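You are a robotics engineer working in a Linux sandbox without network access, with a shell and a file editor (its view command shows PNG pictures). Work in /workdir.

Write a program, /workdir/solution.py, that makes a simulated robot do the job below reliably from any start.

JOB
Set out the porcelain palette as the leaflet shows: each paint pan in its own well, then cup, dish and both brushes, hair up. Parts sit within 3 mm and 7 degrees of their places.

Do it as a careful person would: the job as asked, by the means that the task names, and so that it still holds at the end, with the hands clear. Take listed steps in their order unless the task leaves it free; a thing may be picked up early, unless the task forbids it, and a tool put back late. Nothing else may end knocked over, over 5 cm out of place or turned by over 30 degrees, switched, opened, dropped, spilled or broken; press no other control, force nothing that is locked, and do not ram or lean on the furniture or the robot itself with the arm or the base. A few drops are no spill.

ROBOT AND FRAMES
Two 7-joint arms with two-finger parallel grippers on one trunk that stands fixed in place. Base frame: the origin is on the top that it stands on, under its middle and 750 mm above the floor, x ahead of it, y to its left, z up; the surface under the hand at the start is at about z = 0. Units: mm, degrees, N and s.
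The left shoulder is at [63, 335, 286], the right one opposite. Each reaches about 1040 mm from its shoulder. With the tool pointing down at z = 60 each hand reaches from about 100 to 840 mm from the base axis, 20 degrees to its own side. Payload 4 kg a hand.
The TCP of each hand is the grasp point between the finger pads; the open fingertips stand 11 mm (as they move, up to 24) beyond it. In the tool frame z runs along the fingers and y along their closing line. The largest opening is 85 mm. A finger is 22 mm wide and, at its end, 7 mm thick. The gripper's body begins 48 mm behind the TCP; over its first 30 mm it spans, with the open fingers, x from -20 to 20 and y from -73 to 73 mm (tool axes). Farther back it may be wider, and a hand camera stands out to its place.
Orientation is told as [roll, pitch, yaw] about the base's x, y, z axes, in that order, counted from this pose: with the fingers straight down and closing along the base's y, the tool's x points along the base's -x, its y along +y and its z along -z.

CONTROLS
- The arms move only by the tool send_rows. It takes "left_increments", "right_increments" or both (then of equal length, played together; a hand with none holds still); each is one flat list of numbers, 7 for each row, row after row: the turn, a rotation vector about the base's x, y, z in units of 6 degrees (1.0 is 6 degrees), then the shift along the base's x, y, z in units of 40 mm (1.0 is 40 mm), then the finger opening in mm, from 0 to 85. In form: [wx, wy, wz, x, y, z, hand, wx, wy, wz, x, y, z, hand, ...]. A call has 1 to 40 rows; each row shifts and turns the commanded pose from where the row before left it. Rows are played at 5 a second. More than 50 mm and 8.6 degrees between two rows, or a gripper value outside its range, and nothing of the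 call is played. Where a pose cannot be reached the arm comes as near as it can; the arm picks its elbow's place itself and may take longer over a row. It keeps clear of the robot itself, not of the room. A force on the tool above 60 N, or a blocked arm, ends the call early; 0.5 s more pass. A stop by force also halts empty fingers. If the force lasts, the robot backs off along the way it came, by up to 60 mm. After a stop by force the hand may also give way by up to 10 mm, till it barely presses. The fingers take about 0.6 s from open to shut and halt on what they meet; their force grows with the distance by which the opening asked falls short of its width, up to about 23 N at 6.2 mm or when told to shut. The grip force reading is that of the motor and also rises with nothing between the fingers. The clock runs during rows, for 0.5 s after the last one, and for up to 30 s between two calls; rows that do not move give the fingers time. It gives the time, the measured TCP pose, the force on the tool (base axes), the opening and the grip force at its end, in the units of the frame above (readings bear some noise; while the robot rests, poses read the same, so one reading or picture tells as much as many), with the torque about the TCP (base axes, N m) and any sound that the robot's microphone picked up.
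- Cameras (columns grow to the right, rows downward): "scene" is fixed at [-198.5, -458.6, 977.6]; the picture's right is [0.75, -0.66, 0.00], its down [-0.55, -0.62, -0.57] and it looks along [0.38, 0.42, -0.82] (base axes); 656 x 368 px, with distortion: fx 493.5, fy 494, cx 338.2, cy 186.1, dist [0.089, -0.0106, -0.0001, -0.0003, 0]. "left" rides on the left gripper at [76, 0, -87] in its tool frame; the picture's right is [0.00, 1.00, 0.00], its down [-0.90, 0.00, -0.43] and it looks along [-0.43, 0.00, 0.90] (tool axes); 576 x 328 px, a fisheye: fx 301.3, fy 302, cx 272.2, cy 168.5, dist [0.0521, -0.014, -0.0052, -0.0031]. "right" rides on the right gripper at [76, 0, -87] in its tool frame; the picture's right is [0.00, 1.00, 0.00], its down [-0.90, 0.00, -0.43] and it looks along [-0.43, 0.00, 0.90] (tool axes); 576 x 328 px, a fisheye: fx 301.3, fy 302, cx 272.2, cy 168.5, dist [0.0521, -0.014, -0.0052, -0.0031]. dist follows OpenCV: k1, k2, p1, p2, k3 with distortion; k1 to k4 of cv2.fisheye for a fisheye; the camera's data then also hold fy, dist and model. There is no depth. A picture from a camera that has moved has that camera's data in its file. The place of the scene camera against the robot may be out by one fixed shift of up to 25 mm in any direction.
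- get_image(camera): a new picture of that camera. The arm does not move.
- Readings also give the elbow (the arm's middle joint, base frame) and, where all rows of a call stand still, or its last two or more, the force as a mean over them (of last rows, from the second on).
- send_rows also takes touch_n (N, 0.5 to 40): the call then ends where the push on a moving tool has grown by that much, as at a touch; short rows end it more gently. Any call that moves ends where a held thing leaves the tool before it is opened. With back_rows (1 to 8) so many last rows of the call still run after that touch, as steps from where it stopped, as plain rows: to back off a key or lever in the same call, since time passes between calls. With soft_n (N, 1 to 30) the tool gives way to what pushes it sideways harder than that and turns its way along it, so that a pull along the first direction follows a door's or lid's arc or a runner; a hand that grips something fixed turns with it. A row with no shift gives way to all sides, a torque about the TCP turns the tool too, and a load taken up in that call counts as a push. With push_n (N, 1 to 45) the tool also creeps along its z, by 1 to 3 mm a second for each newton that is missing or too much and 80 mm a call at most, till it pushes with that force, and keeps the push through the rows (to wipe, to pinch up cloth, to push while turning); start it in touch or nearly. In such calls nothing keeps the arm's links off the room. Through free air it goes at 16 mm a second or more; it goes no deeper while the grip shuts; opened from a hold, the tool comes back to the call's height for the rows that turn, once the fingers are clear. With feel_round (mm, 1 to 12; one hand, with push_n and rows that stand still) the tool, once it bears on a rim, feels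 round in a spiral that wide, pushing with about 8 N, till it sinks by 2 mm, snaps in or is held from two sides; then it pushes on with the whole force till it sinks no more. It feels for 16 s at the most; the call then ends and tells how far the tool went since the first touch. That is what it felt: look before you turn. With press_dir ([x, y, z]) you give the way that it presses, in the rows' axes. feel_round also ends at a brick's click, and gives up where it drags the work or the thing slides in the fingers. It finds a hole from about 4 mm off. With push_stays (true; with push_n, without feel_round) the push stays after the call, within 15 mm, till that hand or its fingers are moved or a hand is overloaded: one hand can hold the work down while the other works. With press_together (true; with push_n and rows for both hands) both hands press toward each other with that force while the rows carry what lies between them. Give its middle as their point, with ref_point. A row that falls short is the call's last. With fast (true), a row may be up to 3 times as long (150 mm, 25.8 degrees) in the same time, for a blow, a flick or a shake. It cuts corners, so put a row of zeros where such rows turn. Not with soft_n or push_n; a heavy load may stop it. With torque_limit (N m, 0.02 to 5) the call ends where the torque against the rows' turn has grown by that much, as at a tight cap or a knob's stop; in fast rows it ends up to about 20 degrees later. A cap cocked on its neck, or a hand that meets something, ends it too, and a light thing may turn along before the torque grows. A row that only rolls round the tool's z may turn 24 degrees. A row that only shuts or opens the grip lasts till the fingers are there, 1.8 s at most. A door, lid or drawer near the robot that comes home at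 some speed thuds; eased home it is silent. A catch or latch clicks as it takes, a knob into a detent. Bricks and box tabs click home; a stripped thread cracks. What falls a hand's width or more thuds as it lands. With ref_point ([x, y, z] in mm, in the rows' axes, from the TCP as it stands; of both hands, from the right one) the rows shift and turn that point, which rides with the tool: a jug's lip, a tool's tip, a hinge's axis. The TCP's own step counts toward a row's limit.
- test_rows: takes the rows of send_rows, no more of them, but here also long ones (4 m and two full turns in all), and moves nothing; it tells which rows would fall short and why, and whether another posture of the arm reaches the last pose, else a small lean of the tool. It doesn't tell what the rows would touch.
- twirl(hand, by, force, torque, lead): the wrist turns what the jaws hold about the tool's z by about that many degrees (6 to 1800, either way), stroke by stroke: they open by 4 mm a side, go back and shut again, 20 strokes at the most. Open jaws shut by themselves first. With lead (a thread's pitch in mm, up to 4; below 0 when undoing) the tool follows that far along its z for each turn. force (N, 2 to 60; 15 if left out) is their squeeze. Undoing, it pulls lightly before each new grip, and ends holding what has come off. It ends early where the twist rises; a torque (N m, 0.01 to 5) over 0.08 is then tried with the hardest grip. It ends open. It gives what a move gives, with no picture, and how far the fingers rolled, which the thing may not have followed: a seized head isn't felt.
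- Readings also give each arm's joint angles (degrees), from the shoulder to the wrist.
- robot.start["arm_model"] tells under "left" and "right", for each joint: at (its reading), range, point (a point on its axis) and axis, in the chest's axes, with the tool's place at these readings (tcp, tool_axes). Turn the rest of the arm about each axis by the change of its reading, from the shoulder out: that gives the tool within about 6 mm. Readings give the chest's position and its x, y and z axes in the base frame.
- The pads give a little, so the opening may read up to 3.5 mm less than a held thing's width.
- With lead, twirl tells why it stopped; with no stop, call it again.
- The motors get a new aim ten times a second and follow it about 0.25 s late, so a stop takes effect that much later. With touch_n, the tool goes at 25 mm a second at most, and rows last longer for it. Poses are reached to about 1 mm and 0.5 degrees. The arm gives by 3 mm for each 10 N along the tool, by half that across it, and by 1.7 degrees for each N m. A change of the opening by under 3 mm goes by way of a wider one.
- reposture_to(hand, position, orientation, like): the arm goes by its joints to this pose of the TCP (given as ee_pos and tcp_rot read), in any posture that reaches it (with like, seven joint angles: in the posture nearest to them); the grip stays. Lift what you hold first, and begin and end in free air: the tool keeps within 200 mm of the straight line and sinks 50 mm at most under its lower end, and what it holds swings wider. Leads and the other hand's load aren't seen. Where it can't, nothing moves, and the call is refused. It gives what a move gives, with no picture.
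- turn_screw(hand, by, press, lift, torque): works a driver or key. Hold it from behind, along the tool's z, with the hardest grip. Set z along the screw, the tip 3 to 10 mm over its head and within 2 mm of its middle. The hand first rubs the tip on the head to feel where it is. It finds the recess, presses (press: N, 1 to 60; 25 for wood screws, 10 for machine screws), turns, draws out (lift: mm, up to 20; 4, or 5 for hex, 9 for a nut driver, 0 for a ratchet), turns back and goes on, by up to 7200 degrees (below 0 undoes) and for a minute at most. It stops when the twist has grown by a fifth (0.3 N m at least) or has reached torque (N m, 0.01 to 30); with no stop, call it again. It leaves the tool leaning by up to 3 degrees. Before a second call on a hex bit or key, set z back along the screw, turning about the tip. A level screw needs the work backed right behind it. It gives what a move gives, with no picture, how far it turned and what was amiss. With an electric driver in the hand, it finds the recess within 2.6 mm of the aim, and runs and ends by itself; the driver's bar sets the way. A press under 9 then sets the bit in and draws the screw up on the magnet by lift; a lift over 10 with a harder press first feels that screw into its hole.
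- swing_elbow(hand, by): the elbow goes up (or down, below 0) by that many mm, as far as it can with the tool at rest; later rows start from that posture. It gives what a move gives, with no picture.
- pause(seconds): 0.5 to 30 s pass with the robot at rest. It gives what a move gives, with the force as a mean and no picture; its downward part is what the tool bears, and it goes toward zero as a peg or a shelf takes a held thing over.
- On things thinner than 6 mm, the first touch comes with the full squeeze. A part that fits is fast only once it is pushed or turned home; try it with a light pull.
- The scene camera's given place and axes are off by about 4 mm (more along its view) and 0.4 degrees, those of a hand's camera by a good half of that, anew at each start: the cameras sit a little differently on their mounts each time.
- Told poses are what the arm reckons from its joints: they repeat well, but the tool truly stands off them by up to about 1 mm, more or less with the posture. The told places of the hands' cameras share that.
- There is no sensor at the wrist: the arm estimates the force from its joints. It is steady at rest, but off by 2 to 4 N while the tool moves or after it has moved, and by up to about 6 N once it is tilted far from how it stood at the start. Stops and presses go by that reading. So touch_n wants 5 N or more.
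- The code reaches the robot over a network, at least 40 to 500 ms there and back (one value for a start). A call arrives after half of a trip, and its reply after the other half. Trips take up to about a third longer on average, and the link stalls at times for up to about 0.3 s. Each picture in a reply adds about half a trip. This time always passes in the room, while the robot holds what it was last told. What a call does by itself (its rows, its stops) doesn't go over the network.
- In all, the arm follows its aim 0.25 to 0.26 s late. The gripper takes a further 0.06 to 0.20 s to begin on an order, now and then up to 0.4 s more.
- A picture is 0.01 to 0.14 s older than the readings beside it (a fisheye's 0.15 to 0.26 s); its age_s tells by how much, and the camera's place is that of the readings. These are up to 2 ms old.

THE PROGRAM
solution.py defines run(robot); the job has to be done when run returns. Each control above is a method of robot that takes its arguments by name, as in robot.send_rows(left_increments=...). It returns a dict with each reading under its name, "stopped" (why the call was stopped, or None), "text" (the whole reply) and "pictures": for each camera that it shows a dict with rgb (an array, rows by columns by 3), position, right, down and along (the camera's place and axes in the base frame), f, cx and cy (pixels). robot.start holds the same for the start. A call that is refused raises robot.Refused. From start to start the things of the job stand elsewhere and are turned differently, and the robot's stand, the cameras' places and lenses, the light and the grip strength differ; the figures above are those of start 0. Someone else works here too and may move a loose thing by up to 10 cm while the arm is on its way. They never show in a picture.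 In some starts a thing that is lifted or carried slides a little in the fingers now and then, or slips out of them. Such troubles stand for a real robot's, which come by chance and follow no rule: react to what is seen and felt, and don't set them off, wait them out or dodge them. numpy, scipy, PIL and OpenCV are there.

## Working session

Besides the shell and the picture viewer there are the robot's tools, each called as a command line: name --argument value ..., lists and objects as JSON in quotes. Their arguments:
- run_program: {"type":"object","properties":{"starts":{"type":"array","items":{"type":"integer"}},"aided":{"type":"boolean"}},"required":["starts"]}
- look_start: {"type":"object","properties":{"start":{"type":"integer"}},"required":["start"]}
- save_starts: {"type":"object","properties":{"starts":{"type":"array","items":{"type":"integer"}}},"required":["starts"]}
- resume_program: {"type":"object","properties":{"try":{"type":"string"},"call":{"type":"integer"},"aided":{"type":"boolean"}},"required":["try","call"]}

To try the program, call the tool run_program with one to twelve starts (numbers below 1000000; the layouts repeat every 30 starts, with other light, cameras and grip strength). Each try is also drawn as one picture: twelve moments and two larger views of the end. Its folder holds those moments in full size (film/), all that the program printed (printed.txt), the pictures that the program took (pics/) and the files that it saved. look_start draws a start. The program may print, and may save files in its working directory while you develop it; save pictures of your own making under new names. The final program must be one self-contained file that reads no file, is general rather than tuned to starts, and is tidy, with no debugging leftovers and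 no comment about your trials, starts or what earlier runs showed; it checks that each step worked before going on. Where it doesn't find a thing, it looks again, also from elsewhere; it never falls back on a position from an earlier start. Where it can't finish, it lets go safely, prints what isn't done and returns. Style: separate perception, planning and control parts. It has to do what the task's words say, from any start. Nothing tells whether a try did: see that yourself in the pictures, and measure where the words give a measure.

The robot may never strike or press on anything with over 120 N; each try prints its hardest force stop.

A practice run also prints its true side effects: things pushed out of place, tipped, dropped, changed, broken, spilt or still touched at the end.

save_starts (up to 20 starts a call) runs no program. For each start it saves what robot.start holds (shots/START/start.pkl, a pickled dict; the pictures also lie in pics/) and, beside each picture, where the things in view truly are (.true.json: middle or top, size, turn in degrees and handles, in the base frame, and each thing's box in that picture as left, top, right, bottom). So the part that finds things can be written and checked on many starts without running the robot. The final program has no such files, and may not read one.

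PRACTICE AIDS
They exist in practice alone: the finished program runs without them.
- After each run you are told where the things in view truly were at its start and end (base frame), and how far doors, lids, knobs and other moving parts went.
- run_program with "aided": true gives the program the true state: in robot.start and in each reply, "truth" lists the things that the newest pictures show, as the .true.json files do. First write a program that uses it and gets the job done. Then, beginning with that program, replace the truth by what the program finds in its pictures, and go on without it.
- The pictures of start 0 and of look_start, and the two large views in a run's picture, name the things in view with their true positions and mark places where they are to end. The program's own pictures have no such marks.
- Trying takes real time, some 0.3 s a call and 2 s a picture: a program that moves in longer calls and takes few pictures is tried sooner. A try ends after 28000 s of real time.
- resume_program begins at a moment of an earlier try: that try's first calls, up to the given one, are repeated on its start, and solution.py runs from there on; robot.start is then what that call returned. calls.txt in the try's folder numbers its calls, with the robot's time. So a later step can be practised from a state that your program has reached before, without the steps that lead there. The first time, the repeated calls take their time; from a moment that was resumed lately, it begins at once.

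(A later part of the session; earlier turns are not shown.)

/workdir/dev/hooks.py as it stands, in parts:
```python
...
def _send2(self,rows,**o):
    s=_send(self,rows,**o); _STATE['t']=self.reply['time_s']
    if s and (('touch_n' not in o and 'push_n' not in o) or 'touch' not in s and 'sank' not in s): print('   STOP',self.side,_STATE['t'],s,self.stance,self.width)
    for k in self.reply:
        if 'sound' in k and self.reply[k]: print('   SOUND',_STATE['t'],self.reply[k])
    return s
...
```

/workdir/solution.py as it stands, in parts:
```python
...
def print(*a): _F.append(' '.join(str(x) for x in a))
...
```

run_program --starts '[0,3,5,8,10,11]' --aided true

```text
start 0: the program ran to its end; ended at 929 s after 492 calls; force stops 0; side effects: none; picture: runs/010_start0/film.png
truly, at the start (base frame, mm): porcelain palette middle [374.0, -24.0, 23.0], turned 75.0 degrees; yellow paint pan middle [134.0, -196.0, 8.0], turned -58.0 degrees; orange paint pan middle [180.0, 78.0, 8.0], turned 158.0 degrees; red paint pan middle [224.0, -80.0, 8.0], turned 33.0 degrees; pink paint pan middle [434.0, 258.0, 8.0], turned 6.0 degrees; purple paint pan middle [272.0, 207.0, 8.0], turned -92.0 degrees; blue paint pan middle [357.0, -258.0, 8.0], turned -115.0 degrees; teal paint pan middle [396.0, 193.0, 8.0], turned 62.0 degrees; green paint pan middle [443.0, -467.0, 8.0], turned 114.0 degrees; ochre paint pan middle [224.0, -169.0, 8.0], turned 96.0 degrees; brown paint pan middle [439.0, -212.0, 8.0], turned 144.0 degrees; grey paint pan middle [449.0, 154.0, 8.0], turned 91.0 degrees; black paint pan middle [76.0, 241.0, 8.0], turned -14.0 degrees; water cup middle [431.0, 393.0, 25.0], turned 83.0 degrees; mixing dish middle [326.0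, 269.0, 10.0], turned 39.0 degrees; red mop brush middle [360.0, -406.0, 20.0], turned -98.0 degrees
truly, at the end (base frame, mm): porcelain palette middle [374.0, -24.0, 23.0], turned 75.0 degrees; yellow paint pan middle [177.0, -128.0, 8.0], turned -56.0 degrees; orange paint pan middle [366.0, -86.0, 17.0], turned 75.0 degrees; red paint pan middle [377.0, -46.0, 17.0], turned 75.0 degrees; pink paint pan middle [387.0, -6.0, 17.0], turned 75.0 degrees; purple paint pan middle [397.0, 33.0, 17.0], turned -105.0 degrees; blue paint pan middle [408.0, 73.0, 17.0], turned -104.0 degrees; teal paint pan middle [405.0, -138.0, 17.0], turned 75.0 degrees; green paint pan middle [416.0, -99.0, 17.0], turned 75.0 degrees; ochre paint pan middle [426.0, -59.0, 17.0], turned 75.0 degrees; brown paint pan middle [436.0, -19.0, 17.0], turned 76.0 degrees; grey paint pan middle [447.0, 21.0, 17.0], turned 75.0 degrees; black paint pan middle [76.0, 241.0, 8.0], turned -14.0 degrees; water cup middle [301.0, -101.0, 35.0], turned 84.0 degrees; mixing dish middle [319.0, -28.0, 20.0], turned 75.0 degrees; red mop brush middle [338.0, 43.0, 105.0], turned -89.0 degrees
CRASH

start 3: the program ran to its end; ended at 704 s after 368 calls; force stops 0; side effects: none; picture: runs/010_start3/film.png
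truly, at the start (base frame, mm): porcelain palette middle [388.0, 62.0, 23.0], turned -91.0 degrees; yellow paint pan middle [264.0, -421.0, 8.0], turned -7.0 degrees; orange paint pan middle [223.0, 62.0, 8.0], turned 54.0 degrees; red paint pan middle [302.0, -147.0, 8.0], turned 118.0 degrees; pink paint pan middle [252.0, 164.0, 8.0], turned -9.0 degrees; purple paint pan middle [138.0, 327.0, 8.0], turned -95.0 degrees; blue paint pan middle [384.0, -198.0, 8.0], turned 154.0 degrees; teal paint pan middle [227.0, -22.0, 8.0], turned -50.0 degrees; green paint pan middle [456.0, -293.0, 8.0], turned 105.0 degrees; ochre paint pan middle [464.0, -125.0, 8.0], turned 108.0 degrees; brown paint pan middle [182.0, -113.0, 8.0], turned -173.0 degrees; grey paint pan middle [412.0, 320.0, 8.0], turned -68.0 degrees; black paint pan middle [546.0, 248.0, 8.0], turned 31.0 degrees; water cup middle [450.0, 384.0, 25.0], turned -71.0 degrees; mixing dish middle [187.0, 217.0, 10.0], turned -108.0 degrees; red mop brush middle [262.0, -311.0, 20.0], turned -95.0 degrees
truly, at the end (base frame, mm): porcelain palette middle [388.0, 62.0, 23.0], turned -91.0 degrees; yellow paint pan middle [382.0, 164.0, 17.0], turned 88.0 degrees; orange paint pan middle [380.0, 123.0, 17.0], turned 89.0 degrees; red paint pan middle [379.0, 83.0, 17.0], turned 89.0 degrees; pink paint pan middle [378.0, 41.0, 17.0], turned -91.0 degrees; purple paint pan middle [377.0, 0.0, 17.0], turned -91.0 degrees; blue paint pan middle [377.0, -40.0, 17.0], turned 88.0 degrees; teal paint pan middle [331.0, 166.0, 17.0], turned -91.0 degrees; green paint pan middle [330.0, 125.0, 17.0], turned 89.0 degrees; ochre paint pan middle [328.0, 84.0, 17.0], turned 89.0 degrees; brown paint pan middle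 [327.0, 42.0, 17.0], turned -91.0 degrees; grey paint pan middle [326.0, 1.0, 17.0], turned -92.0 degrees; black paint pan middle [325.0, -39.0, 17.0], turned 89.0 degrees; water cup middle [441.0, 152.0, 35.0], turned -73.0 degrees; mixing dish middle [440.0, 78.0, 20.0], turned -91.0 degrees; red mop brush middle [437.0, 4.0, 105.0], turned -90.0 degrees

start 5: the program ran to its end; ended at 551 s after 345 calls; force stops 0; side effects: none; picture: runs/010_start5/film.png
truly, at the start (base frame, mm): porcelain palette middle [370.0, -140.0, 23.0], turned -90.0 degrees; yellow paint pan middle [422.0, -337.0, 8.0], turned 107.0 degrees; orange paint pan middle [434.0, 206.0, 8.0], turned 144.0 degrees; red paint pan middle [541.0, -417.0, 8.0], turned -44.0 degrees; pink paint pan middle [146.0, -98.0, 8.0], turned -129.0 degrees; purple paint pan middle [493.0, 170.0, 8.0], turned -120.0 degrees; blue paint pan middle [490.0, -129.0, 8.0], turned -47.0 degrees; teal paint pan middle [370.0, 207.0, 8.0], turned 44.0 degrees; green paint pan middle [496.0, -247.0, 8.0], turned -172.0 degrees; ochre paint pan middle [172.0, -426.0, 8.0], turned 60.0 degrees; brown paint pan middle [219.0, -263.0, 8.0], turned -144.0 degrees; grey paint pan middle [447.0, 120.0, 8.0], turned 60.0 degrees; black paint pan middle [224.0, 281.0, 8.0], turned 55.0 degrees; water cup middle [136.0, 165.0, 25.0], turned 163.0 degrees; mixing dish middle [226.0, 40.0, 10.0], turned -45.0 degrees; red mop brush middle [331.0, -525.0, 20.0], turned -94.0 degrees
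truly, at the end (base frame, mm): porcelain palette middle [370.0, -140.0, 23.0], turned -90.0 degrees; yellow paint pan middle [361.0, -38.0, 17.0], turned 90.0 degrees; orange paint pan middle [361.0, -78.0, 17.0], turned 89.0 degrees; red paint pan middle [361.0, -120.0, 17.0], turned -90.0 degrees; pink paint pan middle [361.0, -160.0, 17.0], turned -90.0 degrees; purple paint pan middle [361.0, -201.0, 17.0], turned -90.0 degrees; blue paint pan middle [361.0, -242.0, 17.0], turned -90.0 degrees; teal paint pan middle [310.0, -38.0, 17.0], turned 90.0 degrees; green paint pan middle [310.0, -79.0, 17.0], turned -90.0 degrees; ochre paint pan middle [310.0, -119.0, 17.0], turned 89.0 degrees; brown paint pan middle [310.0, -160.0, 17.0], turned -90.0 degrees; grey paint pan middle [310.0, -201.0, 17.0], turned 90.0 degrees; black paint pan middle [310.0, -243.0, 17.0], turned 90.0 degrees; water cup middle [421.0, -47.0, 35.0], turned 163.0 degrees; mixing dish middle [421.0, -122.0, 20.0], turned -90.0 degrees; red mop brush middle [423.0, -197.0, 105.0], turned -120.0 degrees
CRASH

start 8: the program ran to its end; ended at 654 s after 408 calls; force stops 0; side effects: none; picture: runs/010_start8/film.png
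truly, at the start (base frame, mm): porcelain palette middle [350.0, 2.0, 23.0], turned -80.0 degrees; yellow paint pan middle [125.0, -47.0, 8.0], turned -175.0 degrees; orange paint pan middle [251.0, 249.0, 8.0], turned 55.0 degrees; red paint pan middle [266.0, -199.0, 8.0], turned 0.0 degrees; pink paint pan middle [446.0, 206.0, 8.0], turned -160.0 degrees; purple paint pan middle [262.0, 303.0, 8.0], turned 39.0 degrees; blue paint pan middle [182.0, -125.0, 8.0], turned 65.0 degrees; teal paint pan middle [202.0, 59.0, 8.0], turned -8.0 degrees; green paint pan middle [177.0, -47.0, 8.0], turned 55.0 degrees; ochre paint pan middle [104.0, 29.0, 8.0], turned -69.0 degrees; brown paint pan middle [315.0, -200.0, 8.0], turned -170.0 degrees; grey paint pan middle [166.0, 136.0, 8.0], turned 8.0 degrees; black paint pan middle [111.0, 239.0, 8.0], turned 158.0 degrees; water cup middle [511.0, 347.0, 25.0], turned 58.0 degrees; mixing dish middle [262.0, 422.0, 10.0], turned 109.0 degrees; red mop brush middle [277.0, -353.0, 20.0], turned -84.0 degrees
truly, at the end (base frame, mm): porcelain palette middle [356.0, 54.0, 23.0], turned -80.0 degrees; yellow paint pan middle [330.0, 154.0, 17.0], turned -80.0 degrees; orange paint pan middle [337.0, 114.0, 17.0], turned 100.0 degrees; red paint pan middle [344.0, 73.0, 17.0], turned 100.0 degrees; pink paint pan middle [351.0, 33.0, 17.0], turned -80.0 degrees; purple paint pan middle [358.0, -8.0, 17.0], turned 100.0 degrees; blue paint pan middle [365.0, -48.0, 17.0], turned 100.0 degrees; teal paint pan middle [279.0, 145.0, 17.0], turned -80.0 degrees; green paint pan middle [286.0, 104.0, 17.0], turned 100.0 degrees; ochre paint pan middle [294.0, 64.0, 17.0], turned -80.0 degrees; brown paint pan middle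 [301.0, 23.0, 17.0], turned -80.0 degrees; grey paint pan middle [308.0, -17.0, 17.0], turned 100.0 degrees; black paint pan middle [316.0, -57.0, 17.0], turned -80.0 degrees; water cup middle [391.0, 153.0, 35.0], turned 54.0 degrees; mixing dish middle [404.0, 81.0, 20.0], turned 100.0 degrees; red mop brush middle [414.0, 6.0, 105.0], turned -88.0 degrees
CRASH

start 10: the program ran to its end; ended at 678 s after 360 calls; force stops 0; side effects: none; picture: runs/010_start10/film.png
truly, at the start (base frame, mm): porcelain palette middle [381.0, 136.0, 23.0], turned -175.0 degrees; yellow paint pan middle [381.0, -72.0, 8.0], turned 73.0 degrees; orange paint pan middle [171.0, 270.0, 8.0], turned 138.0 degrees; red paint pan middle [445.0, 5.0, 8.0], turned 108.0 degrees; pink paint pan middle [202.0, 170.0, 8.0], turned 118.0 degrees; purple paint pan middle [192.0, 218.0, 8.0], turned 82.0 degrees; blue paint pan middle [483.0, -134.0, 8.0], turned -125.0 degrees; teal paint pan middle [266.0, 467.0, 8.0], turned 111.0 degrees; green paint pan middle [273.0, -177.0, 8.0], turned 89.0 degrees; ochre paint pan middle [282.0, -114.0, 8.0], turned -71.0 degrees; brown paint pan middle [387.0, -17.0, 8.0], turned -26.0 degrees; grey paint pan middle [408.0, 349.0, 8.0], turned 55.0 degrees; black paint pan middle [390.0, 455.0, 8.0], turned 108.0 degrees; water cup middle [440.0, 524.0, 25.0], turned -56.0 degrees; mixing dish middle [476.0, 337.0, 10.0], turned 175.0 degrees; red mop brush middle [487.0, -294.0, 20.0], turned -70.0 degrees
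truly, at the end (base frame, mm): porcelain palette middle [381.0, 136.0, 23.0], turned -175.0 degrees; yellow paint pan middle [483.0, 153.0, 17.0], turned 5.0 degrees; orange paint pan middle [441.0, 149.0, 17.0], turned -175.0 degrees; red paint pan middle [401.0, 146.0, 17.0], turned -175.0 degrees; pink paint pan middle [360.0, 142.0, 17.0], turned -175.0 degrees; purple paint pan middle [320.0, 139.0, 17.0], turned 5.0 degrees; blue paint pan middle [279.0, 136.0, 17.0], turned -175.0 degrees; teal paint pan middle [479.0, 204.0, 17.0], turned -175.0 degrees; green paint pan middle [438.0, 201.0, 17.0], turned 5.0 degrees; ochre paint pan middle [397.0, 196.0, 17.0], turned 5.0 degrees; brown paint pan middle [356.0, 194.0, 17.0], turned 5.0 degrees; grey paint pan middle [315.0, 190.0, 17.0], turned 5.0 degrees; black paint pan middle [274.0, 186.0, 17.0], turned 5.0 degrees; water cup middle [478.0, 93.0, 35.0], turned -49.0 degrees; mixing dish middle [403.0, 86.0, 20.0], turned -175.0 degrees; red mop brush middle [330.0, 80.0, 105.0], turned -76.0 degrees
CRASH

start 11: the program ran to its end; ended at 119 s after 64 calls; force stops 0; side effects: none; picture: runs/010_start11/film.png
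truly, at the start (base frame, mm): porcelain palette middle [319.0, 38.0, 23.0], turned 174.0 degrees; yellow paint pan middle [327.0, -195.0, 8.0], turned 96.0 degrees; orange paint pan middle [375.0, 213.0, 8.0], turned -92.0 degrees; red paint pan middle [117.0, -137.0, 8.0], turned 126.0 degrees; pink paint pan middle [216.0, 308.0, 8.0], turned -88.0 degrees; purple paint pan middle [572.0, 349.0, 8.0], turned 144.0 degrees; blue paint pan middle [275.0, -150.0, 8.0], turned 24.0 degrees; teal paint pan middle [393.0, 286.0, 8.0], turned 77.0 degrees; green paint pan middle [203.0, -110.0, 8.0], turned -63.0 degrees; ochre paint pan middle [532.0, -170.0, 8.0], turned 7.0 degrees; brown paint pan middle [458.0, -194.0, 8.0], turned 158.0 degrees; grey paint pan middle [301.0, 359.0, 8.0], turned 6.0 degrees; black paint pan middle [480.0, 292.0, 8.0], turned -150.0 degrees; water cup middle [407.0, 498.0, 25.0], turned 82.0 degrees; mixing dish middle [157.0, 206.0, 10.0], turned 124.0 degrees; red mop brush middle [419.0, -334.0, 20.0], turned -99.0 degrees
truly, at the end (base frame, mm): porcelain palette middle [319.0, 38.0, 23.0], turned 174.0 degrees; yellow paint pan middle [327.0, -195.0, 8.0], turned 96.0 degrees; orange paint pan middle [375.0, 213.0, 8.0], turned -92.0 degrees; red paint pan middle [117.0, -137.0, 8.0], turned 126.0 degrees; pink paint pan middle [216.0, 308.0, 8.0], turned -88.0 degrees; purple paint pan middle [572.0, 349.0, 8.0], turned 144.0 degrees; blue paint pan middle [275.0, -150.0, 8.0], turned 24.0 degrees; teal paint pan middle [393.0, 286.0, 8.0], turned 77.0 degrees; green paint pan middle [203.0, -110.0, 8.0], turned -63.0 degrees; ochre paint pan middle [532.0, -170.0, 8.0], turned 7.0 degrees; brown paint pan middle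 [458.0, -194.0, 8.0], turned 158.0 degrees; grey paint pan middle [301.0, 359.0, 8.0], turned 6.0 degrees; black paint pan middle [480.0, 292.0, 8.0], turned -150.0 degrees; water cup middle [407.0, 498.0, 25.0], turned 82.0 degrees; mixing dish middle [157.0, 206.0, 10.0], turned 124.0 degrees; red mop brush middle [419.0, -334.0, 20.0], turned -99.0 degrees
CRASH
```

```bash
cd /workdir && cat > dev/brief.py <<'E'
import sys,glob,re
for d in sorted(glob.glob(f'/workdir/runs/{sys.argv[1]}_start*'),key=lambda d:int(d.split('start')[1])):
    L=open(d+'/log.txt').read().splitlines(); out=[]
    felt=sum(l.startswith('   felt') for l in L); touch=sum(l.startswith('   touch') for l in L)
    for i,l in enumerate(L):
        if l.startswith('Traceback'): out+=[x.strip()[:110] for x in L[i:] if 'solution.py' not in x and '^^' not in x and '~~' not in x][-7:-2]; break
        if re.match(r'[a-z ]+: ',l) and not l.startswith(' ') or any(k in l for k in ('STOP','SOUND','lost','Not done')) or re.match(r'   seating .* (False|None)',l): out.append(l.strip()[:170])
    short=[]
    for o in out:
        if short and short[-1][0]==o: short[-1][1]+=1
        else: short.append([o,1])
    print(d.split('/')[-1],L[-1],f'felt {felt}/{touch}'); [print('    ',o,f'x{n}' if n>1 else '') for o,n in short]
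E
python3 dev/brief.py 010
```

```text
010_start0 END 927.3 14 cpu 50 felt 7/19
     yellow pan: the fingers closed to 0.0 mm 
     yellow pan: it isn't where it was seen x3
     yellow pan: no hand can take it to its place x3
     STOP right 285.8 stopped in row 7 (right hand): the force on the tool changed by as much as was asked; the commanded pose now lies on the row's line, as far along as the  
     STOP left 316.2 stopped in row 7 (left hand): the force on the tool changed by as much as was asked; the commanded pose now lies on the row's line, as far along as the to 
     STOP left 342.0 stopped in row 7 (left hand): the force on the tool changed by as much as was asked; the commanded pose now lies on the row's line, as far along as the to 
     STOP right 373.6 stopped in row 6 (right hand): the force on the tool changed by as much as was asked; the commanded pose now lies on the row's line, as far along as the  
     STOP right 399.4 stopped in row 7 (right hand): the force on the tool changed by as much as was asked; the commanded pose now lies on the row's line, as far along as the  
     STOP left 431.2 stopped in row 8 (left hand): the force on the tool changed by as much as was asked; the commanded pose now lies on the row's line, as far along as the to 
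     STOP right 462.8 stopped in row 7 (right hand): the force on the tool changed by as much as was asked; the commanded pose now lies on the row's line, as far along as the  
     STOP left 493.9 stopped in row 7 (left hand): the force on the tool changed by as much as was asked; the commanded pose now lies on the row's line, as far along as the to 
     STOP right 524.8 stopped in row 7 (right hand): the force on the tool changed by as much as was asked; the commanded pose now lies on the row's line, as far along as the  
     STOP left 555.1 stopped in row 9 (left hand): the force on the tool changed by as much as was asked; the commanded pose now lies on the row's line, as far along as the to 
     black pan: no hand can take it to its place x7
     STOP left 604.5 stopped in row 9 (left hand): the force on the tool changed by as much as was asked; the commanded pose now lies on the row's line, as far along as the to 
     STOP right 638.0 stopped in row 8 (right hand): the force on the tool changed by as much as was asked; the commanded pose now lies on the row's line, as far along as the  
     STOP right 672.1 stopped in row 6 (right hand): the force on the tool changed by as much as was asked; the commanded pose now lies on the row's line, as far along as the  
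     STOP right 696.1 stopped in row 8 (right hand): the force on the tool changed by as much as was asked; the commanded pose now lies on the row's line, as far along as the  
     STOP right 717.8 stopped in row 9 (right hand): the force on the tool changed by as much as was asked; the commanded pose now lies on the row's line, as far along as the  
     black brush: it isn't where it was seen x2
     STOP right 840.5 stopped in row 7 (right hand): the force on the tool changed by as much as was asked; the commanded pose now lies on the row's line, as far along as the  
     STOP right 864.7 stopped in row 8 (right hand): the force on the tool changed by as much as was asked; the commanded pose now lies on the row's line, as far along as the  
     STOP right 889.3 stopped in row 11 (right hand): the force on the tool changed by as much as was asked; the commanded pose now lies on the row's line, as far along as the 
     STOP right 914.5 stopped in row 13 (right hand): the force on the tool changed by as much as was asked; the commanded pose now lies on the row's line, as far along as the 
     seating black brush False 8 46 [-1.48 -0.32  0.63  0.22 -0.01 -0.  ] 
     Job(robot).carry_out() 
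     self.park(hand) 
     self.travel(hand, parking_stance(hand.side)) 
     raise OutOfReach(f"the {hand.side} hand has no way there") 
     <run_path>.OutOfReach: the right hand has no way there 
010_start3 END 703.9 16 cpu 30 felt 1/16
     STOP right 159.5 stopped in row 7 (right hand): the force on the tool changed by as much as was asked; the commanded pose now lies on the row's line, as far along as the  
     STOP left 193.5 stopped in row 6 (left hand): the force on the tool changed by as much as was asked; the commanded pose now lies on the row's line, as far along as the to 
     STOP left 222.2 stopped in row 8 (left hand): the force on the tool changed by as much as was asked; the commanded pose now lies on the row's line, as far along as the to 
     STOP right 257.1 stopped in row 8 (right hand): the force on the tool changed by as much as was asked; the commanded pose now lies on the row's line, as far along as the  
     STOP right 286.1 stopped in row 8 (right hand): the force on the tool changed by as much as was asked; the commanded pose now lies on the row's line, as far along as the  
     STOP right 314.8 stopped in row 6 (right hand): the force on the tool changed by as much as was asked; the commanded pose now lies on the row's line, as far along as the  
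     STOP right 342.5 stopped in row 8 (right hand): the force on the tool changed by as much as was asked; the commanded pose now lies on the row's line, as far along as the  
     STOP right 373.4 stopped in row 8 (right hand): the force on the tool changed by as much as was asked; the commanded pose now lies on the row's line, as far along as the  
     STOP left 408.8 stopped in row 7 (left hand): the force on the tool changed by as much as was asked; the commanded pose now lies on the row's line, as far along as the to 
     STOP left 433.1 stopped in row 10 (left hand): the held thing left the tool; the commanded pose is now the measured one [ 272.7  -15.9   70.6 -121.8    0.2] 0.0 
     brown pan: it slipped from the fingers 
     lost pic 57 [ 272.7  -15.9   70.6 -121.8    0.2] {'name': 'brown paint pan', 'centre': [213.0, -75.0, 8.0], 'size': [21.0, 32.0, 16.0], 'yaw': -155.0, 'tilt': 0, 'foot_to 
     brown pan: it isn't where it was seen x2
     STOP left 488.5 stopped in row 7 (left hand): the force on the tool changed by as much as was asked; the commanded pose now lies on the row's line, as far along as the to 
     STOP left 517.3 stopped in row 7 (left hand): the force on the tool changed by as much as was asked; the commanded pose now lies on the row's line, as far along as the to 
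     STOP left 546.8 stopped in row 8 (left hand): the force on the tool changed by as much as was asked; the commanded pose now lies on the row's line, as far along as the to 
     STOP left 575.9 stopped in row 8 (left hand): the force on the tool changed by as much as was asked; the commanded pose now lies on the row's line, as far along as the to 
     STOP right 611.1 stopped in row 8 (right hand): the force on the tool changed by as much as was asked; the commanded pose now lies on the row's line, as far along as the  
     STOP right 648.0 stopped in row 20 (right hand): the force on the tool changed by as much as was asked; the commanded pose now lies on the row's line, as far along as the 
     STOP right 680.5 stopped in row 6 (right hand): the force on the tool changed by as much as was asked; the commanded pose now lies on the row's line, as far along as the  
010_start5 END 550.6 15 cpu 29 felt 1/15
     STOP right 135.5 stopped in row 7 (right hand): the force on the tool changed by as much as was asked; the commanded pose now lies on the row's line, as far along as the  
     STOP left 163.1 stopped in row 7 (left hand): the force on the tool changed by as much as was asked; the commanded pose now lies on the row's line, as far along as the to 
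     STOP right 191.7 stopped in row 7 (right hand): the force on the tool changed by as much as was asked; the commanded pose now lies on the row's line, as far along as the  
     STOP left 219.1 stopped in row 8 (left hand): the force on the tool changed by as much as was asked; the commanded pose now lies on the row's line, as far along as the to 
     STOP left 242.1 stopped in row 7 (left hand): the force on the tool changed by as much as was asked; the commanded pose now lies on the row's line, as far along as the to 
     STOP right 269.8 stopped in row 7 (right hand): the force on the tool changed by as much as was asked; the commanded pose now lies on the row's line, as far along as the  
     STOP left 295.9 stopped in row 7 (left hand): the force on the tool changed by as much as was asked; the commanded pose now lies on the row's line, as far along as the to 
     STOP right 335.3 stopped in row 7 (right hand): the force on the tool changed by as much as was asked; the commanded pose now lies on the row's line, as far along as the  
     STOP left 364.6 stopped in row 6 (left hand): the force on the tool changed by as much as was asked; the commanded pose now lies on the row's line, as far along as the to 
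     STOP left 386.4 stopped in row 7 (left hand): the force on the tool changed by as much as was asked; the commanded pose now lies on the row's line, as far along as the to 
     STOP left 409.4 stopped in row 8 (left hand): the force on the tool changed by as much as was asked; the commanded pose now lies on the row's line, as far along as the to 
     STOP right 440.4 stopped in row 7 (right hand): the force on the tool changed by as much as was asked; the commanded pose now lies on the row's line, as far along as the  
     STOP right 464.1 stopped in row 8 (right hand): the force on the tool changed by as much as was asked; the commanded pose now lies on the row's line, as far along as the  
     STOP right 487.9 stopped in row 8 (right hand): the force on the tool changed by as much as was asked; the commanded pose now lies on the row's line, as far along as the  
     STOP right 527.4 stopped in row 5 (right hand): the force on the tool changed by as much as was asked; the commanded pose now lies on the row's line, as far along as the  
     Refused: it found no way there; nothing moved 
010_start8 END 654.2 16 cpu 30 felt 2/16
     STOP left 130.5 stopped in row 7 (left hand): the force on the tool changed by as much as was asked; the commanded pose now lies on the row's line, as far along as the to 
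     STOP right 157.7 stopped in row 8 (right hand): the force on the tool changed by as much as was asked; the commanded pose now lies on the row's line, as far along as the  
     STOP left 187.2 stopped in row 7 (left hand): the force on the tool changed by as much as was asked; the commanded pose now lies on the row's line, as far along as the to 
     STOP left 210.3 stopped in row 8 (left hand): the force on the tool changed by as much as was asked; the commanded pose now lies on the row's line, as far along as the to 
     STOP right 239.6 stopped in row 8 (right hand): the force on the tool changed by as much as was asked; the commanded pose now lies on the row's line, as far along as the  
     STOP left 273.4 stopped in row 8 (left hand): the force on the tool changed by as much as was asked; the commanded pose now lies on the row's line, as far along as the to 
     STOP right 301.8 stopped in row 8 (right hand): the force on the tool changed by as much as was asked; the commanded pose now lies on the row's line, as far along as the  
     STOP left 329.6 stopped in row 6 (left hand): the force on the tool changed by as much as was asked; the commanded pose now lies on the row's line, as far along as the to 
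     STOP right 356.9 stopped in row 8 (right hand): the force on the tool changed by as much as was asked; the commanded pose now lies on the row's line, as far along as the  
     STOP left 386.1 stopped in row 7 (left hand): the force on the tool changed by as much as was asked; the commanded pose now lies on the row's line, as far along as the to 
     STOP right 414.9 stopped in row 8 (right hand): the force on the tool changed by as much as was asked; the commanded pose now lies on the row's line, as far along as the  
     STOP right 440.6 stopped in row 7 (right hand): the force on the tool changed by as much as was asked; the commanded pose now lies on the row's line, as far along as the  
     STOP left 475.6 stopped in row 7 (left hand): the force on the tool changed by as much as was asked; the commanded pose now lies on the row's line, as far along as the to 
     dish: the left hand has no way there 
     STOP left 497.4 stopped in row 9 (left hand): the force on the tool changed by as much as was asked; the commanded pose now lies on the row's line, as far along as the to 
     dish: the left hand has no way there 
     STOP left 520.0 stopped in row 9 (left hand): the force on the tool changed by as much as was asked; the commanded pose now lies on the row's line, as far along as the to 
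     STOP right 557.6 stopped in row 7 (right hand): the force on the tool changed by as much as was asked; the commanded pose now lies on the row's line, as far along as the  
     STOP right 588.2 stopped in row 7 (right hand): the force on the tool changed by as much as was asked; the commanded pose now lies on the row's line, as far along as the  
     STOP right 635.5 stopped in row 6 (right hand): the force on the tool changed by as much as was asked; the commanded pose now lies on the row's line, as far along as the  
     Refused: it found no way there; nothing moved 
010_start10 END 677.3 16 cpu 30 felt 3/16
     STOP left 147.7 stopped in row 8 (left hand): the force on the tool changed by as much as was asked; the commanded pose now lies on the row's line, as far along as the to 
     STOP right 185.5 stopped in row 8 (right hand): the force on the tool changed by as much as was asked; the commanded pose now lies on the row's line, as far along as the  
     STOP right 212.4 stopped in row 8 (right hand): the force on the tool changed by as much as was asked; the commanded pose now lies on the row's line, as far along as the  
     STOP right 239.9 stopped in row 8 (right hand): the force on the tool changed by as much as was asked; the commanded pose now lies on the row's line, as far along as the  
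     STOP right 286.9 stopped in row 7 (right hand): the force on the tool changed by as much as was asked; the commanded pose now lies on the row's line, as far along as the  
     STOP left 321.7 stopped in row 6 (left hand): the force on the tool changed by as much as was asked; the commanded pose now lies on the row's line, as far along as the to 
     STOP left 353.9 stopped in row 6 (left hand): the force on the tool changed by as much as was asked; the commanded pose now lies on the row's line, as far along as the to 
     STOP left 382.6 stopped in row 7 (left hand): the force on the tool changed by as much as was asked; the commanded pose now lies on the row's line, as far along as the to 
     STOP right 415.7 stopped in row 8 (right hand): the force on the tool changed by as much as was asked; the commanded pose now lies on the row's line, as far along as the  
     STOP left 449.0 stopped in row 7 (left hand): the force on the tool changed by as much as was asked; the commanded pose now lies on the row's line, as far along as the to 
     STOP left 475.2 stopped in row 7 (left hand): the force on the tool changed by as much as was asked; the commanded pose now lies on the row's line, as far along as the to 
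     STOP left 504.4 stopped in row 7 (left hand): the force on the tool changed by as much as was asked; the commanded pose now lies on the row's line, as far along as the to 
     STOP left 532.6 stopped in row 6 (left hand): the force on the tool changed by as much as was asked; the commanded pose now lies on the row's line, as far along as the to 
     STOP left 577.3 stopped in row 8 (left hand): the force on the tool changed by as much as was asked; the commanded pose now lies on the row's line, as far along as the to 
     STOP right 615.5 stopped in row 5 (right hand): the force on the tool changed by as much as was asked; the commanded pose now lies on the row's line, as far along as the  
     STOP right 660.3 stopped in row 4 (right hand): the force on the tool changed by as much as was asked; the commanded pose now lies on the row's line, as far along as the  
     Refused: it found no way there; nothing moved 
010_start11 END 118.8 0 cpu 14 felt 0/0
     self.get_ready() 
     self.calibrate_camera(side) 
     _cc(self,side); print('   cal',side,self.world.palette[:3,3],round(yaw_of(self.world.palette),2),self.hands[si 
     raise Setback(f"the {side} camera gets no clear view of the palette") 
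     <run_path>.Setback: the left camera gets no clear view of the palette 
```

```bash
cd /workdir && sed -i "s/or 'touch' not in s and 'sank' not in s/or 'as much as was asked' not in s and 'sank' not in s/" dev/hooks.py && sed -i "s/^    for i,l in enumerate(L):/    L=[l for l in L if 'as much as was asked' not in l]\n    for i,l in enumerate(L):/" dev/brief.py && f(){ grep -v "as much as was asked" runs/010_start$1/log.txt | cut -c1-190; }; f 0 | sed -n '1,/^orange/p'; echo ...; f 0 | sed -n '/^red brush/,/^Traceback/p'; echo; echo 11; f 11 | head -8; echo 8; f 8 | sed -n '/^dish/,/^Traceback/p'; f 8 | grep -n "pal.*None\|cal "
```

```text
   unwind right 32
   unwind left 22
   cal right [373.22 -24.67   0.  ] 75.52 [ 78.07   0.51 -91.38]
   cal left [373.45 -24.64   0.  ] 75.84 [ 75.81  -0.82 -86.57]
yellow pan 183.2
   pick left [ 133.07 -196.73   30.36  -57.79    0.  ] 54.0 pic 31 drift 16
yellow pan: the fingers closed to 0.0 mm
yellow pan: it isn't where it was seen
yellow pan: it isn't where it was seen
yellow pan: it isn't where it was seen
yellow pan: no hand can take it to its place
yellow pan: no hand can take it to its place
yellow pan: no hand can take it to its place
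orange pan 256.7
...
red brush 641.5
   pick right [ 341.73 -401.87   36.78   -8.35  -30.  ] 30.5 pic 89 drift 208
   gripped pic 90 w 8.0 d [-0.7   0.26 -0.  ] [0.02 0.   0.04] 14 30 true-est [ 1.9  -0.25 -0.68] tilt 90
   over seat pic 91 w 8.0 d [-2.87 -0.01 -2.17] [-0.01 -2.22 -0.02] 18 28 true-est [ 1.89 -0.24 -1.1 ] tilt 0
   pal 243 265 243 265 [ 0.58 -0.6   0.61 -0.06  0.03 -0.04]
   touch [ 0.25  0.06 32.98  0.18  0.18]
   felt [-0.75  0.16 29.88  1.01  0.88] None
   over seat pic 92 w 8.0 d [-0.05 -0.24 -1.23] [-0.01 -1.79 -0.02] 26 30 true-est [ 3.92  0.08 -4.3 ] tilt 2
   pal 216 243 216 243 [ 0.08 -0.35  0.57 -0.06  0.01  0.07]
   touch [-0.87  0.45 30.74 -0.14  0.09]
   felt [-2.27 -2.65 19.64  0.87  0.65] None
   over seat pic 93 w 8.0 d [-3.21  0.2  -4.01] [ 0.   -4.    0.01] 27 28 true-est [ 5.25 -0.01 -5.25] tilt 2
   pal 189 230 190 230 [ 0.06  0.02  0.64 -0.05  0.01  0.03]
   touch [-0.25  0.91 28.37  0.01  0.3 ]
   felt [-0.35  0.41 -4.53 -2.38  0.6 ] stopped in row 2 (right hand): it sank and bears again, or is held fro
   pal 277 305 277 305 [-0.34  0.26  0.24 -0.09  0.04 -0.01]
   seating red brush True 36 46 [-0.37 -1.18  0.1   2.33  0.86 -0.  ]
   placed pic 94 True (array([ 0.41, -0.05, 95.5 ]), 0)
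black brush 739.4
   cannot follow right [320.1   42.8   77.8   -0.13  68.7 ] [[320.0, 43.0, 278.0, -0.0, 69.0], [158.0, -526.0, 278.0, -20.0, 0.0], [158.0, -526.0, 213.0, -20.0, 0.0]]
   cannot follow right [320.1   42.8   77.8   -0.13  68.7 ] [[320.0, 43.0, 278.0, -0.0, 69.0], [260.0, -280.0, 278.0, -11.0, 31.0], [158.0, -526.0, 278.0, -20.0, 0.0], [158.0, -526.0, 213.0,
   cannot follow right [320.1   42.8   77.8   -0.13  68.7 ] [[320.0, 43.0, 278.0, -0.0, 69.0], [340.0, -40.0, 278.0, -3.0, 59.0], [158.0, -526.0, 278.0, -20.0, 0.0], [158.0, -526.0, 213.0, -
   cannot follow right [320.1   42.8   77.8   -0.13  68.7 ] [[320.0, 43.0, 278.0, -0.0, 69.0], [160.0, -512.0, 278.0, 0.0, 0.0], [160.0, -512.0, 213.0, 0.0, 0.0]]
   cannot follow right [320.1   42.8   77.8   -0.13  68.7 ] [[320.0, 43.0, 278.0, -0.0, 69.0], [260.0, -280.0, 278.0, -0.0, 30.0], [160.0, -512.0, 278.0, 0.0, 0.0], [160.0, -512.0, 213.0, 0.
   cannot follow right [320.1   42.8   77.8   -0.13  68.7 ] [[320.0, 43.0, 278.0, -0.0, 69.0], [340.0, -40.0, 278.0, -0.0, 59.0], [160.0, -512.0, 278.0, 0.0, 0.0], [160.0, -512.0, 213.0, 0.0
   unwind right 110
black brush: it isn't where it was seen
black brush: it isn't where it was seen
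   pick right [ 349.54 -351.95   36.78   -8.24  -30.  ] 30.5 pic 107 drift 87
   gripped pic 108 w 8.0 d [-0.63 -0.04 -0.01] [-0.   -0.01 -0.  ] 13 30
   over seat pic 109 w 8.0 d [-4.14  0.18 -2.7 ] [ 0.   -3.09  0.01] 25 28
   pal 179 193 178 193 [ 0.4   0.1   0.39 -0.04  0.01 -0.09]
   touch [-0.31 -0.12 32.67 -0.03 -0.09]
   felt [-1.91  0.98 25.77 -1.44  0.01] None
   over seat pic 110 w 8.0 d [-2.46 -0.13 -3.91] [-0.01 -3.66 -0.02] 24 28
   pal 160 187 160 187 [-0.08 -0.4   0.63 -0.05  0.03 -0.05]
   touch [ 0.1  -0.21 28.92 -0.16 -0.06]
   felt [ 0.8   0.49 26.22 -1.56 -0.16] None
   over seat pic 111 w 8.0 d [-2.56 -0.09 -4.25] [ 0.   -4.02  0.  ] 23 28
   pal 140 166 140 166 [ 0.08 -0.39  0.52 -0.04  0.04  0.02]
   touch [-0.15  0.33 25.34 -0.11  0.23]
   felt [-0.75  1.03 22.54 -1.2   0.73] None
   over seat pic 112 w 8.0 d [-2.55 -0.02 -2.98] [ 0.   -2.49  0.01] 20 28
   pal 121 160 121 160 [-0.18  0.05  0.41 -0.03  0.03 -0.04]
   touch [-0.61 -0.42 21.1  -0.1   0.14]
   felt [  4.79   3.08 -11.1   -0.45   3.46] stopped in row 2 (right hand): it sank and bears again, or is held fro
   pal 231 297 233 297 [ 0.28  0.81  0.75 -0.05  0.04  0.02]
   seating black brush False 8 46 [-1.48 -0.32  0.63  0.22 -0.01 -0.  ]
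   placed pic 113 False None
   cannot follow right [270.1  92.2  87.9  -2.5  76.8] [[270.0, 92.0, 88.0, -2.0, 77.0], [340.0, -320.0, 500.0, 0.0, 0.0], [340.0, -320.0, 500.0, 0.0, 0.0]]
   cannot follow right [270.1  92.2  87.9  -2.5  76.8] [[270.0, 92.0, 88.0, -2.0, 77.0], [340.0, -120.0, 305.0, -1.0, 36.0], [340.0, -320.0, 500.0, 0.0, 0.0], [340.0, -320.0, 500.0, 0.0, 0.0
   cannot follow right [270.1  92.2  87.9  -2.5  76.8] [[270.0, 92.0, 88.0, -2.0, 77.0], [260.0, -280.0, 420.0, -0.0, 15.0], [340.0, -320.0, 500.0, 0.0, 0.0], [340.0, -320.0, 500.0, 0.0, 0.0
Traceback (most recent call last):

11
   unwind right 170
   unwind left 23
   cal right [318.81  38.31   0.  ] 174.28 [ 76.68   1.3  -85.44]
Traceback (most recent call last):
  File "solution.py", line 1843, in run
    try: _run(robot)
         ~~~~^^^^^^^
  File "solution.py", line 1762, in run
8
dish 478.8
   pick left [262.85 422.43  31.59  18.97 -10.  ] 72.0 pic 71 drift 108
   gripped pic 72 w 50.0 d [-0.19 -0.07 -0.05] [ 0.02 -0.03 -0.02] 57 88 true-est [ 0.56  0.13 -0.01] tilt 1
   cannot follow left [263.2  422.    70.8   18.75  -9.8 ] [[263.0, 422.0, 106.0, 19.0, -10.0], [404.0, 80.0, 106.0, -80.0, -10.0], [404.0, 80.0, 72.0, -80.0, -10.0], [404.0, 80.0, 41.0, -80
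   cannot follow left [263.2  422.    70.8   18.75  -9.8 ] [[263.0, 422.0, 106.0, 19.0, -10.0], [260.0, 360.0, 106.0, 3.0, -10.0], [404.0, 80.0, 106.0, -80.0, -10.0], [404.0, 80.0, 72.0, -80
   cannot follow left [263.2  422.    70.8   18.75  -9.8 ] [[263.0, 422.0, 106.0, 19.0, -10.0], [260.0, 280.0, 106.0, -17.0, -10.0], [404.0, 80.0, 106.0, -80.0, -10.0], [404.0, 80.0, 72.0, -
dish: the left hand has no way there
   pick left [264.7  421.88  32.5   18.7  -20.  ] 72.0 pic 73 drift 137
   gripped pic 74 w 50.0 d [-0.05  0.07  0.06] [-0.01  0.01  0.02] 54 87 true-est [ 0.08 -0.09 -0.06] tilt 0
   cannot follow left [265.6 421.4  72.4  18.8 -20. ] [[266.0, 421.0, 107.0, 19.0, -20.0], [404.0, 78.0, 107.0, -80.0, -20.0], [404.0, 78.0, 72.0, -80.0, -20.0], [404.0, 78.0, 42.0, -80.0, -
   cannot follow left [265.6 421.4  72.4  18.8 -20. ] [[266.0, 421.0, 107.0, 19.0, -20.0], [260.0, 360.0, 107.0, 3.0, -20.0], [404.0, 78.0, 107.0, -80.0, -20.0], [404.0, 78.0, 72.0, -80.0, -
   cannot follow left [265.6 421.4  72.4  18.8 -20. ] [[266.0, 421.0, 107.0, 19.0, -20.0], [260.0, 280.0, 107.0, -17.0, -20.0], [404.0, 78.0, 107.0, -80.0, -20.0], [404.0, 78.0, 72.0, -80.0,
dish: the left hand has no way there
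   unwind left 92
   pick right [261.95 416.66  32.5  108.53  20.  ] 72.0 pic 75 drift 124
   gripped pic 76 w 50.0 d [-0.02 -0.08  0.3 ] [ 0.01  0.04 -0.01] 71 74 true-est [-0.3   1.54 -0.41] tilt 0
   over seat pic 77 w 50.0 d [ 0.25 -0.05  0.14] [-0.    0.67  0.01] 47 74 true-est [-0.42  1.33 -0.09] tilt 0
   pal 165 169 165 169 [ 0.17 -1.1   0.49 -0.07  0.06  0.05]
   touch [ 0.45  0.33 -0.22 -0.02  0.25]
   pal 281 294 281 294 [-0.13 -0.11  0.8  -0.08  0.03  0.08]
   seating dish True 64 92 [ 0.24  0.52  0.68 -0.08  0.03  0.03]
   placed pic 78 True (array([ 0.53,  1.84, 10.5 ]), 0)
red brush 560.9
   pick right [ 258.06 -353.73   36.78    5.61  -30.  ] 30.5 pic 79 drift 159
   gripped pic 80 w 7.9 d [-0.42 -0.02  0.01] [-0.01 -0.   -0.02] 11 30 true-est [ 1.21  0.81 -0.48] tilt 90
   over seat pic 81 w 7.9 d [-3.63  0.13 -2.59] [ 0.02 -2.78  0.03] 27 30 true-est [ 3.45 -0.9  -0.81] tilt 0
   pal 10 10 10 10 [ 0.5  -0.28  0.01  0.   -0.   -0.07]
   touch [ 0.14  0.24 32.88  0.04  0.21]
   felt [-2.16 -1.66  1.98  0.85  1.38] stopped in row 2 (right hand): it sank and bears again, or is held fro
   pal 64 92 64 92 [ 0.36 -0.15  0.33  0.02 -0.03  0.03]
   seating red brush True 35 46 [-1.38  0.91  0.43 -0.99  2.6   0.  ]
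   placed pic 82 True (array([ 1.78, -1.48, 95.5 ]), 3)
black brush 600.5
   unwind right 202
   pick right [ 252.91 -305.05   36.78    5.95  -30.  ] 30.5 pic 83 drift 11
   gripped pic 84 w 7.9 d [-0.43 -0.17  0.01] [-0.02 -0.   -0.03] 14 30 true-est [ 1.46  0.79 -0.61] tilt 90
   over seat pic 85 w 7.9 d [-4.17  0.32 -2.72] [ 0.01 -3.13  0.02] 23 30 true-est [ 3.66 -0.23 -1.63] tilt 0
   pal 1 1 1 2 [-0.    0.4   0.02 -0.   -0.    0.08]
   touch [-0.41  0.09 32.6  -0.16  0.17]
   felt [-2.11 -3.01  2.2   0.83  0.76] stopped in row 2 (right hand): it sank and bears again, or is held fro
   pal 44 64 45 62 [ 0.42  0.7   0.26  0.03 -0.03 -0.2 ]
   seating black brush True 35 46 [ 0.96  0.95  0.32 -1.43  1.33 -0.2 ]
   placed pic 86 True None
   unwind right 199
Traceback (most recent call last):
3:   cal right [354.65  54.17   0.  ] -79.86 [ 74.6   -0.45 -87.81]
4:   cal left [355.54  54.56   0.  ] -79.95 [ 78.95   1.7  -88.53]
```

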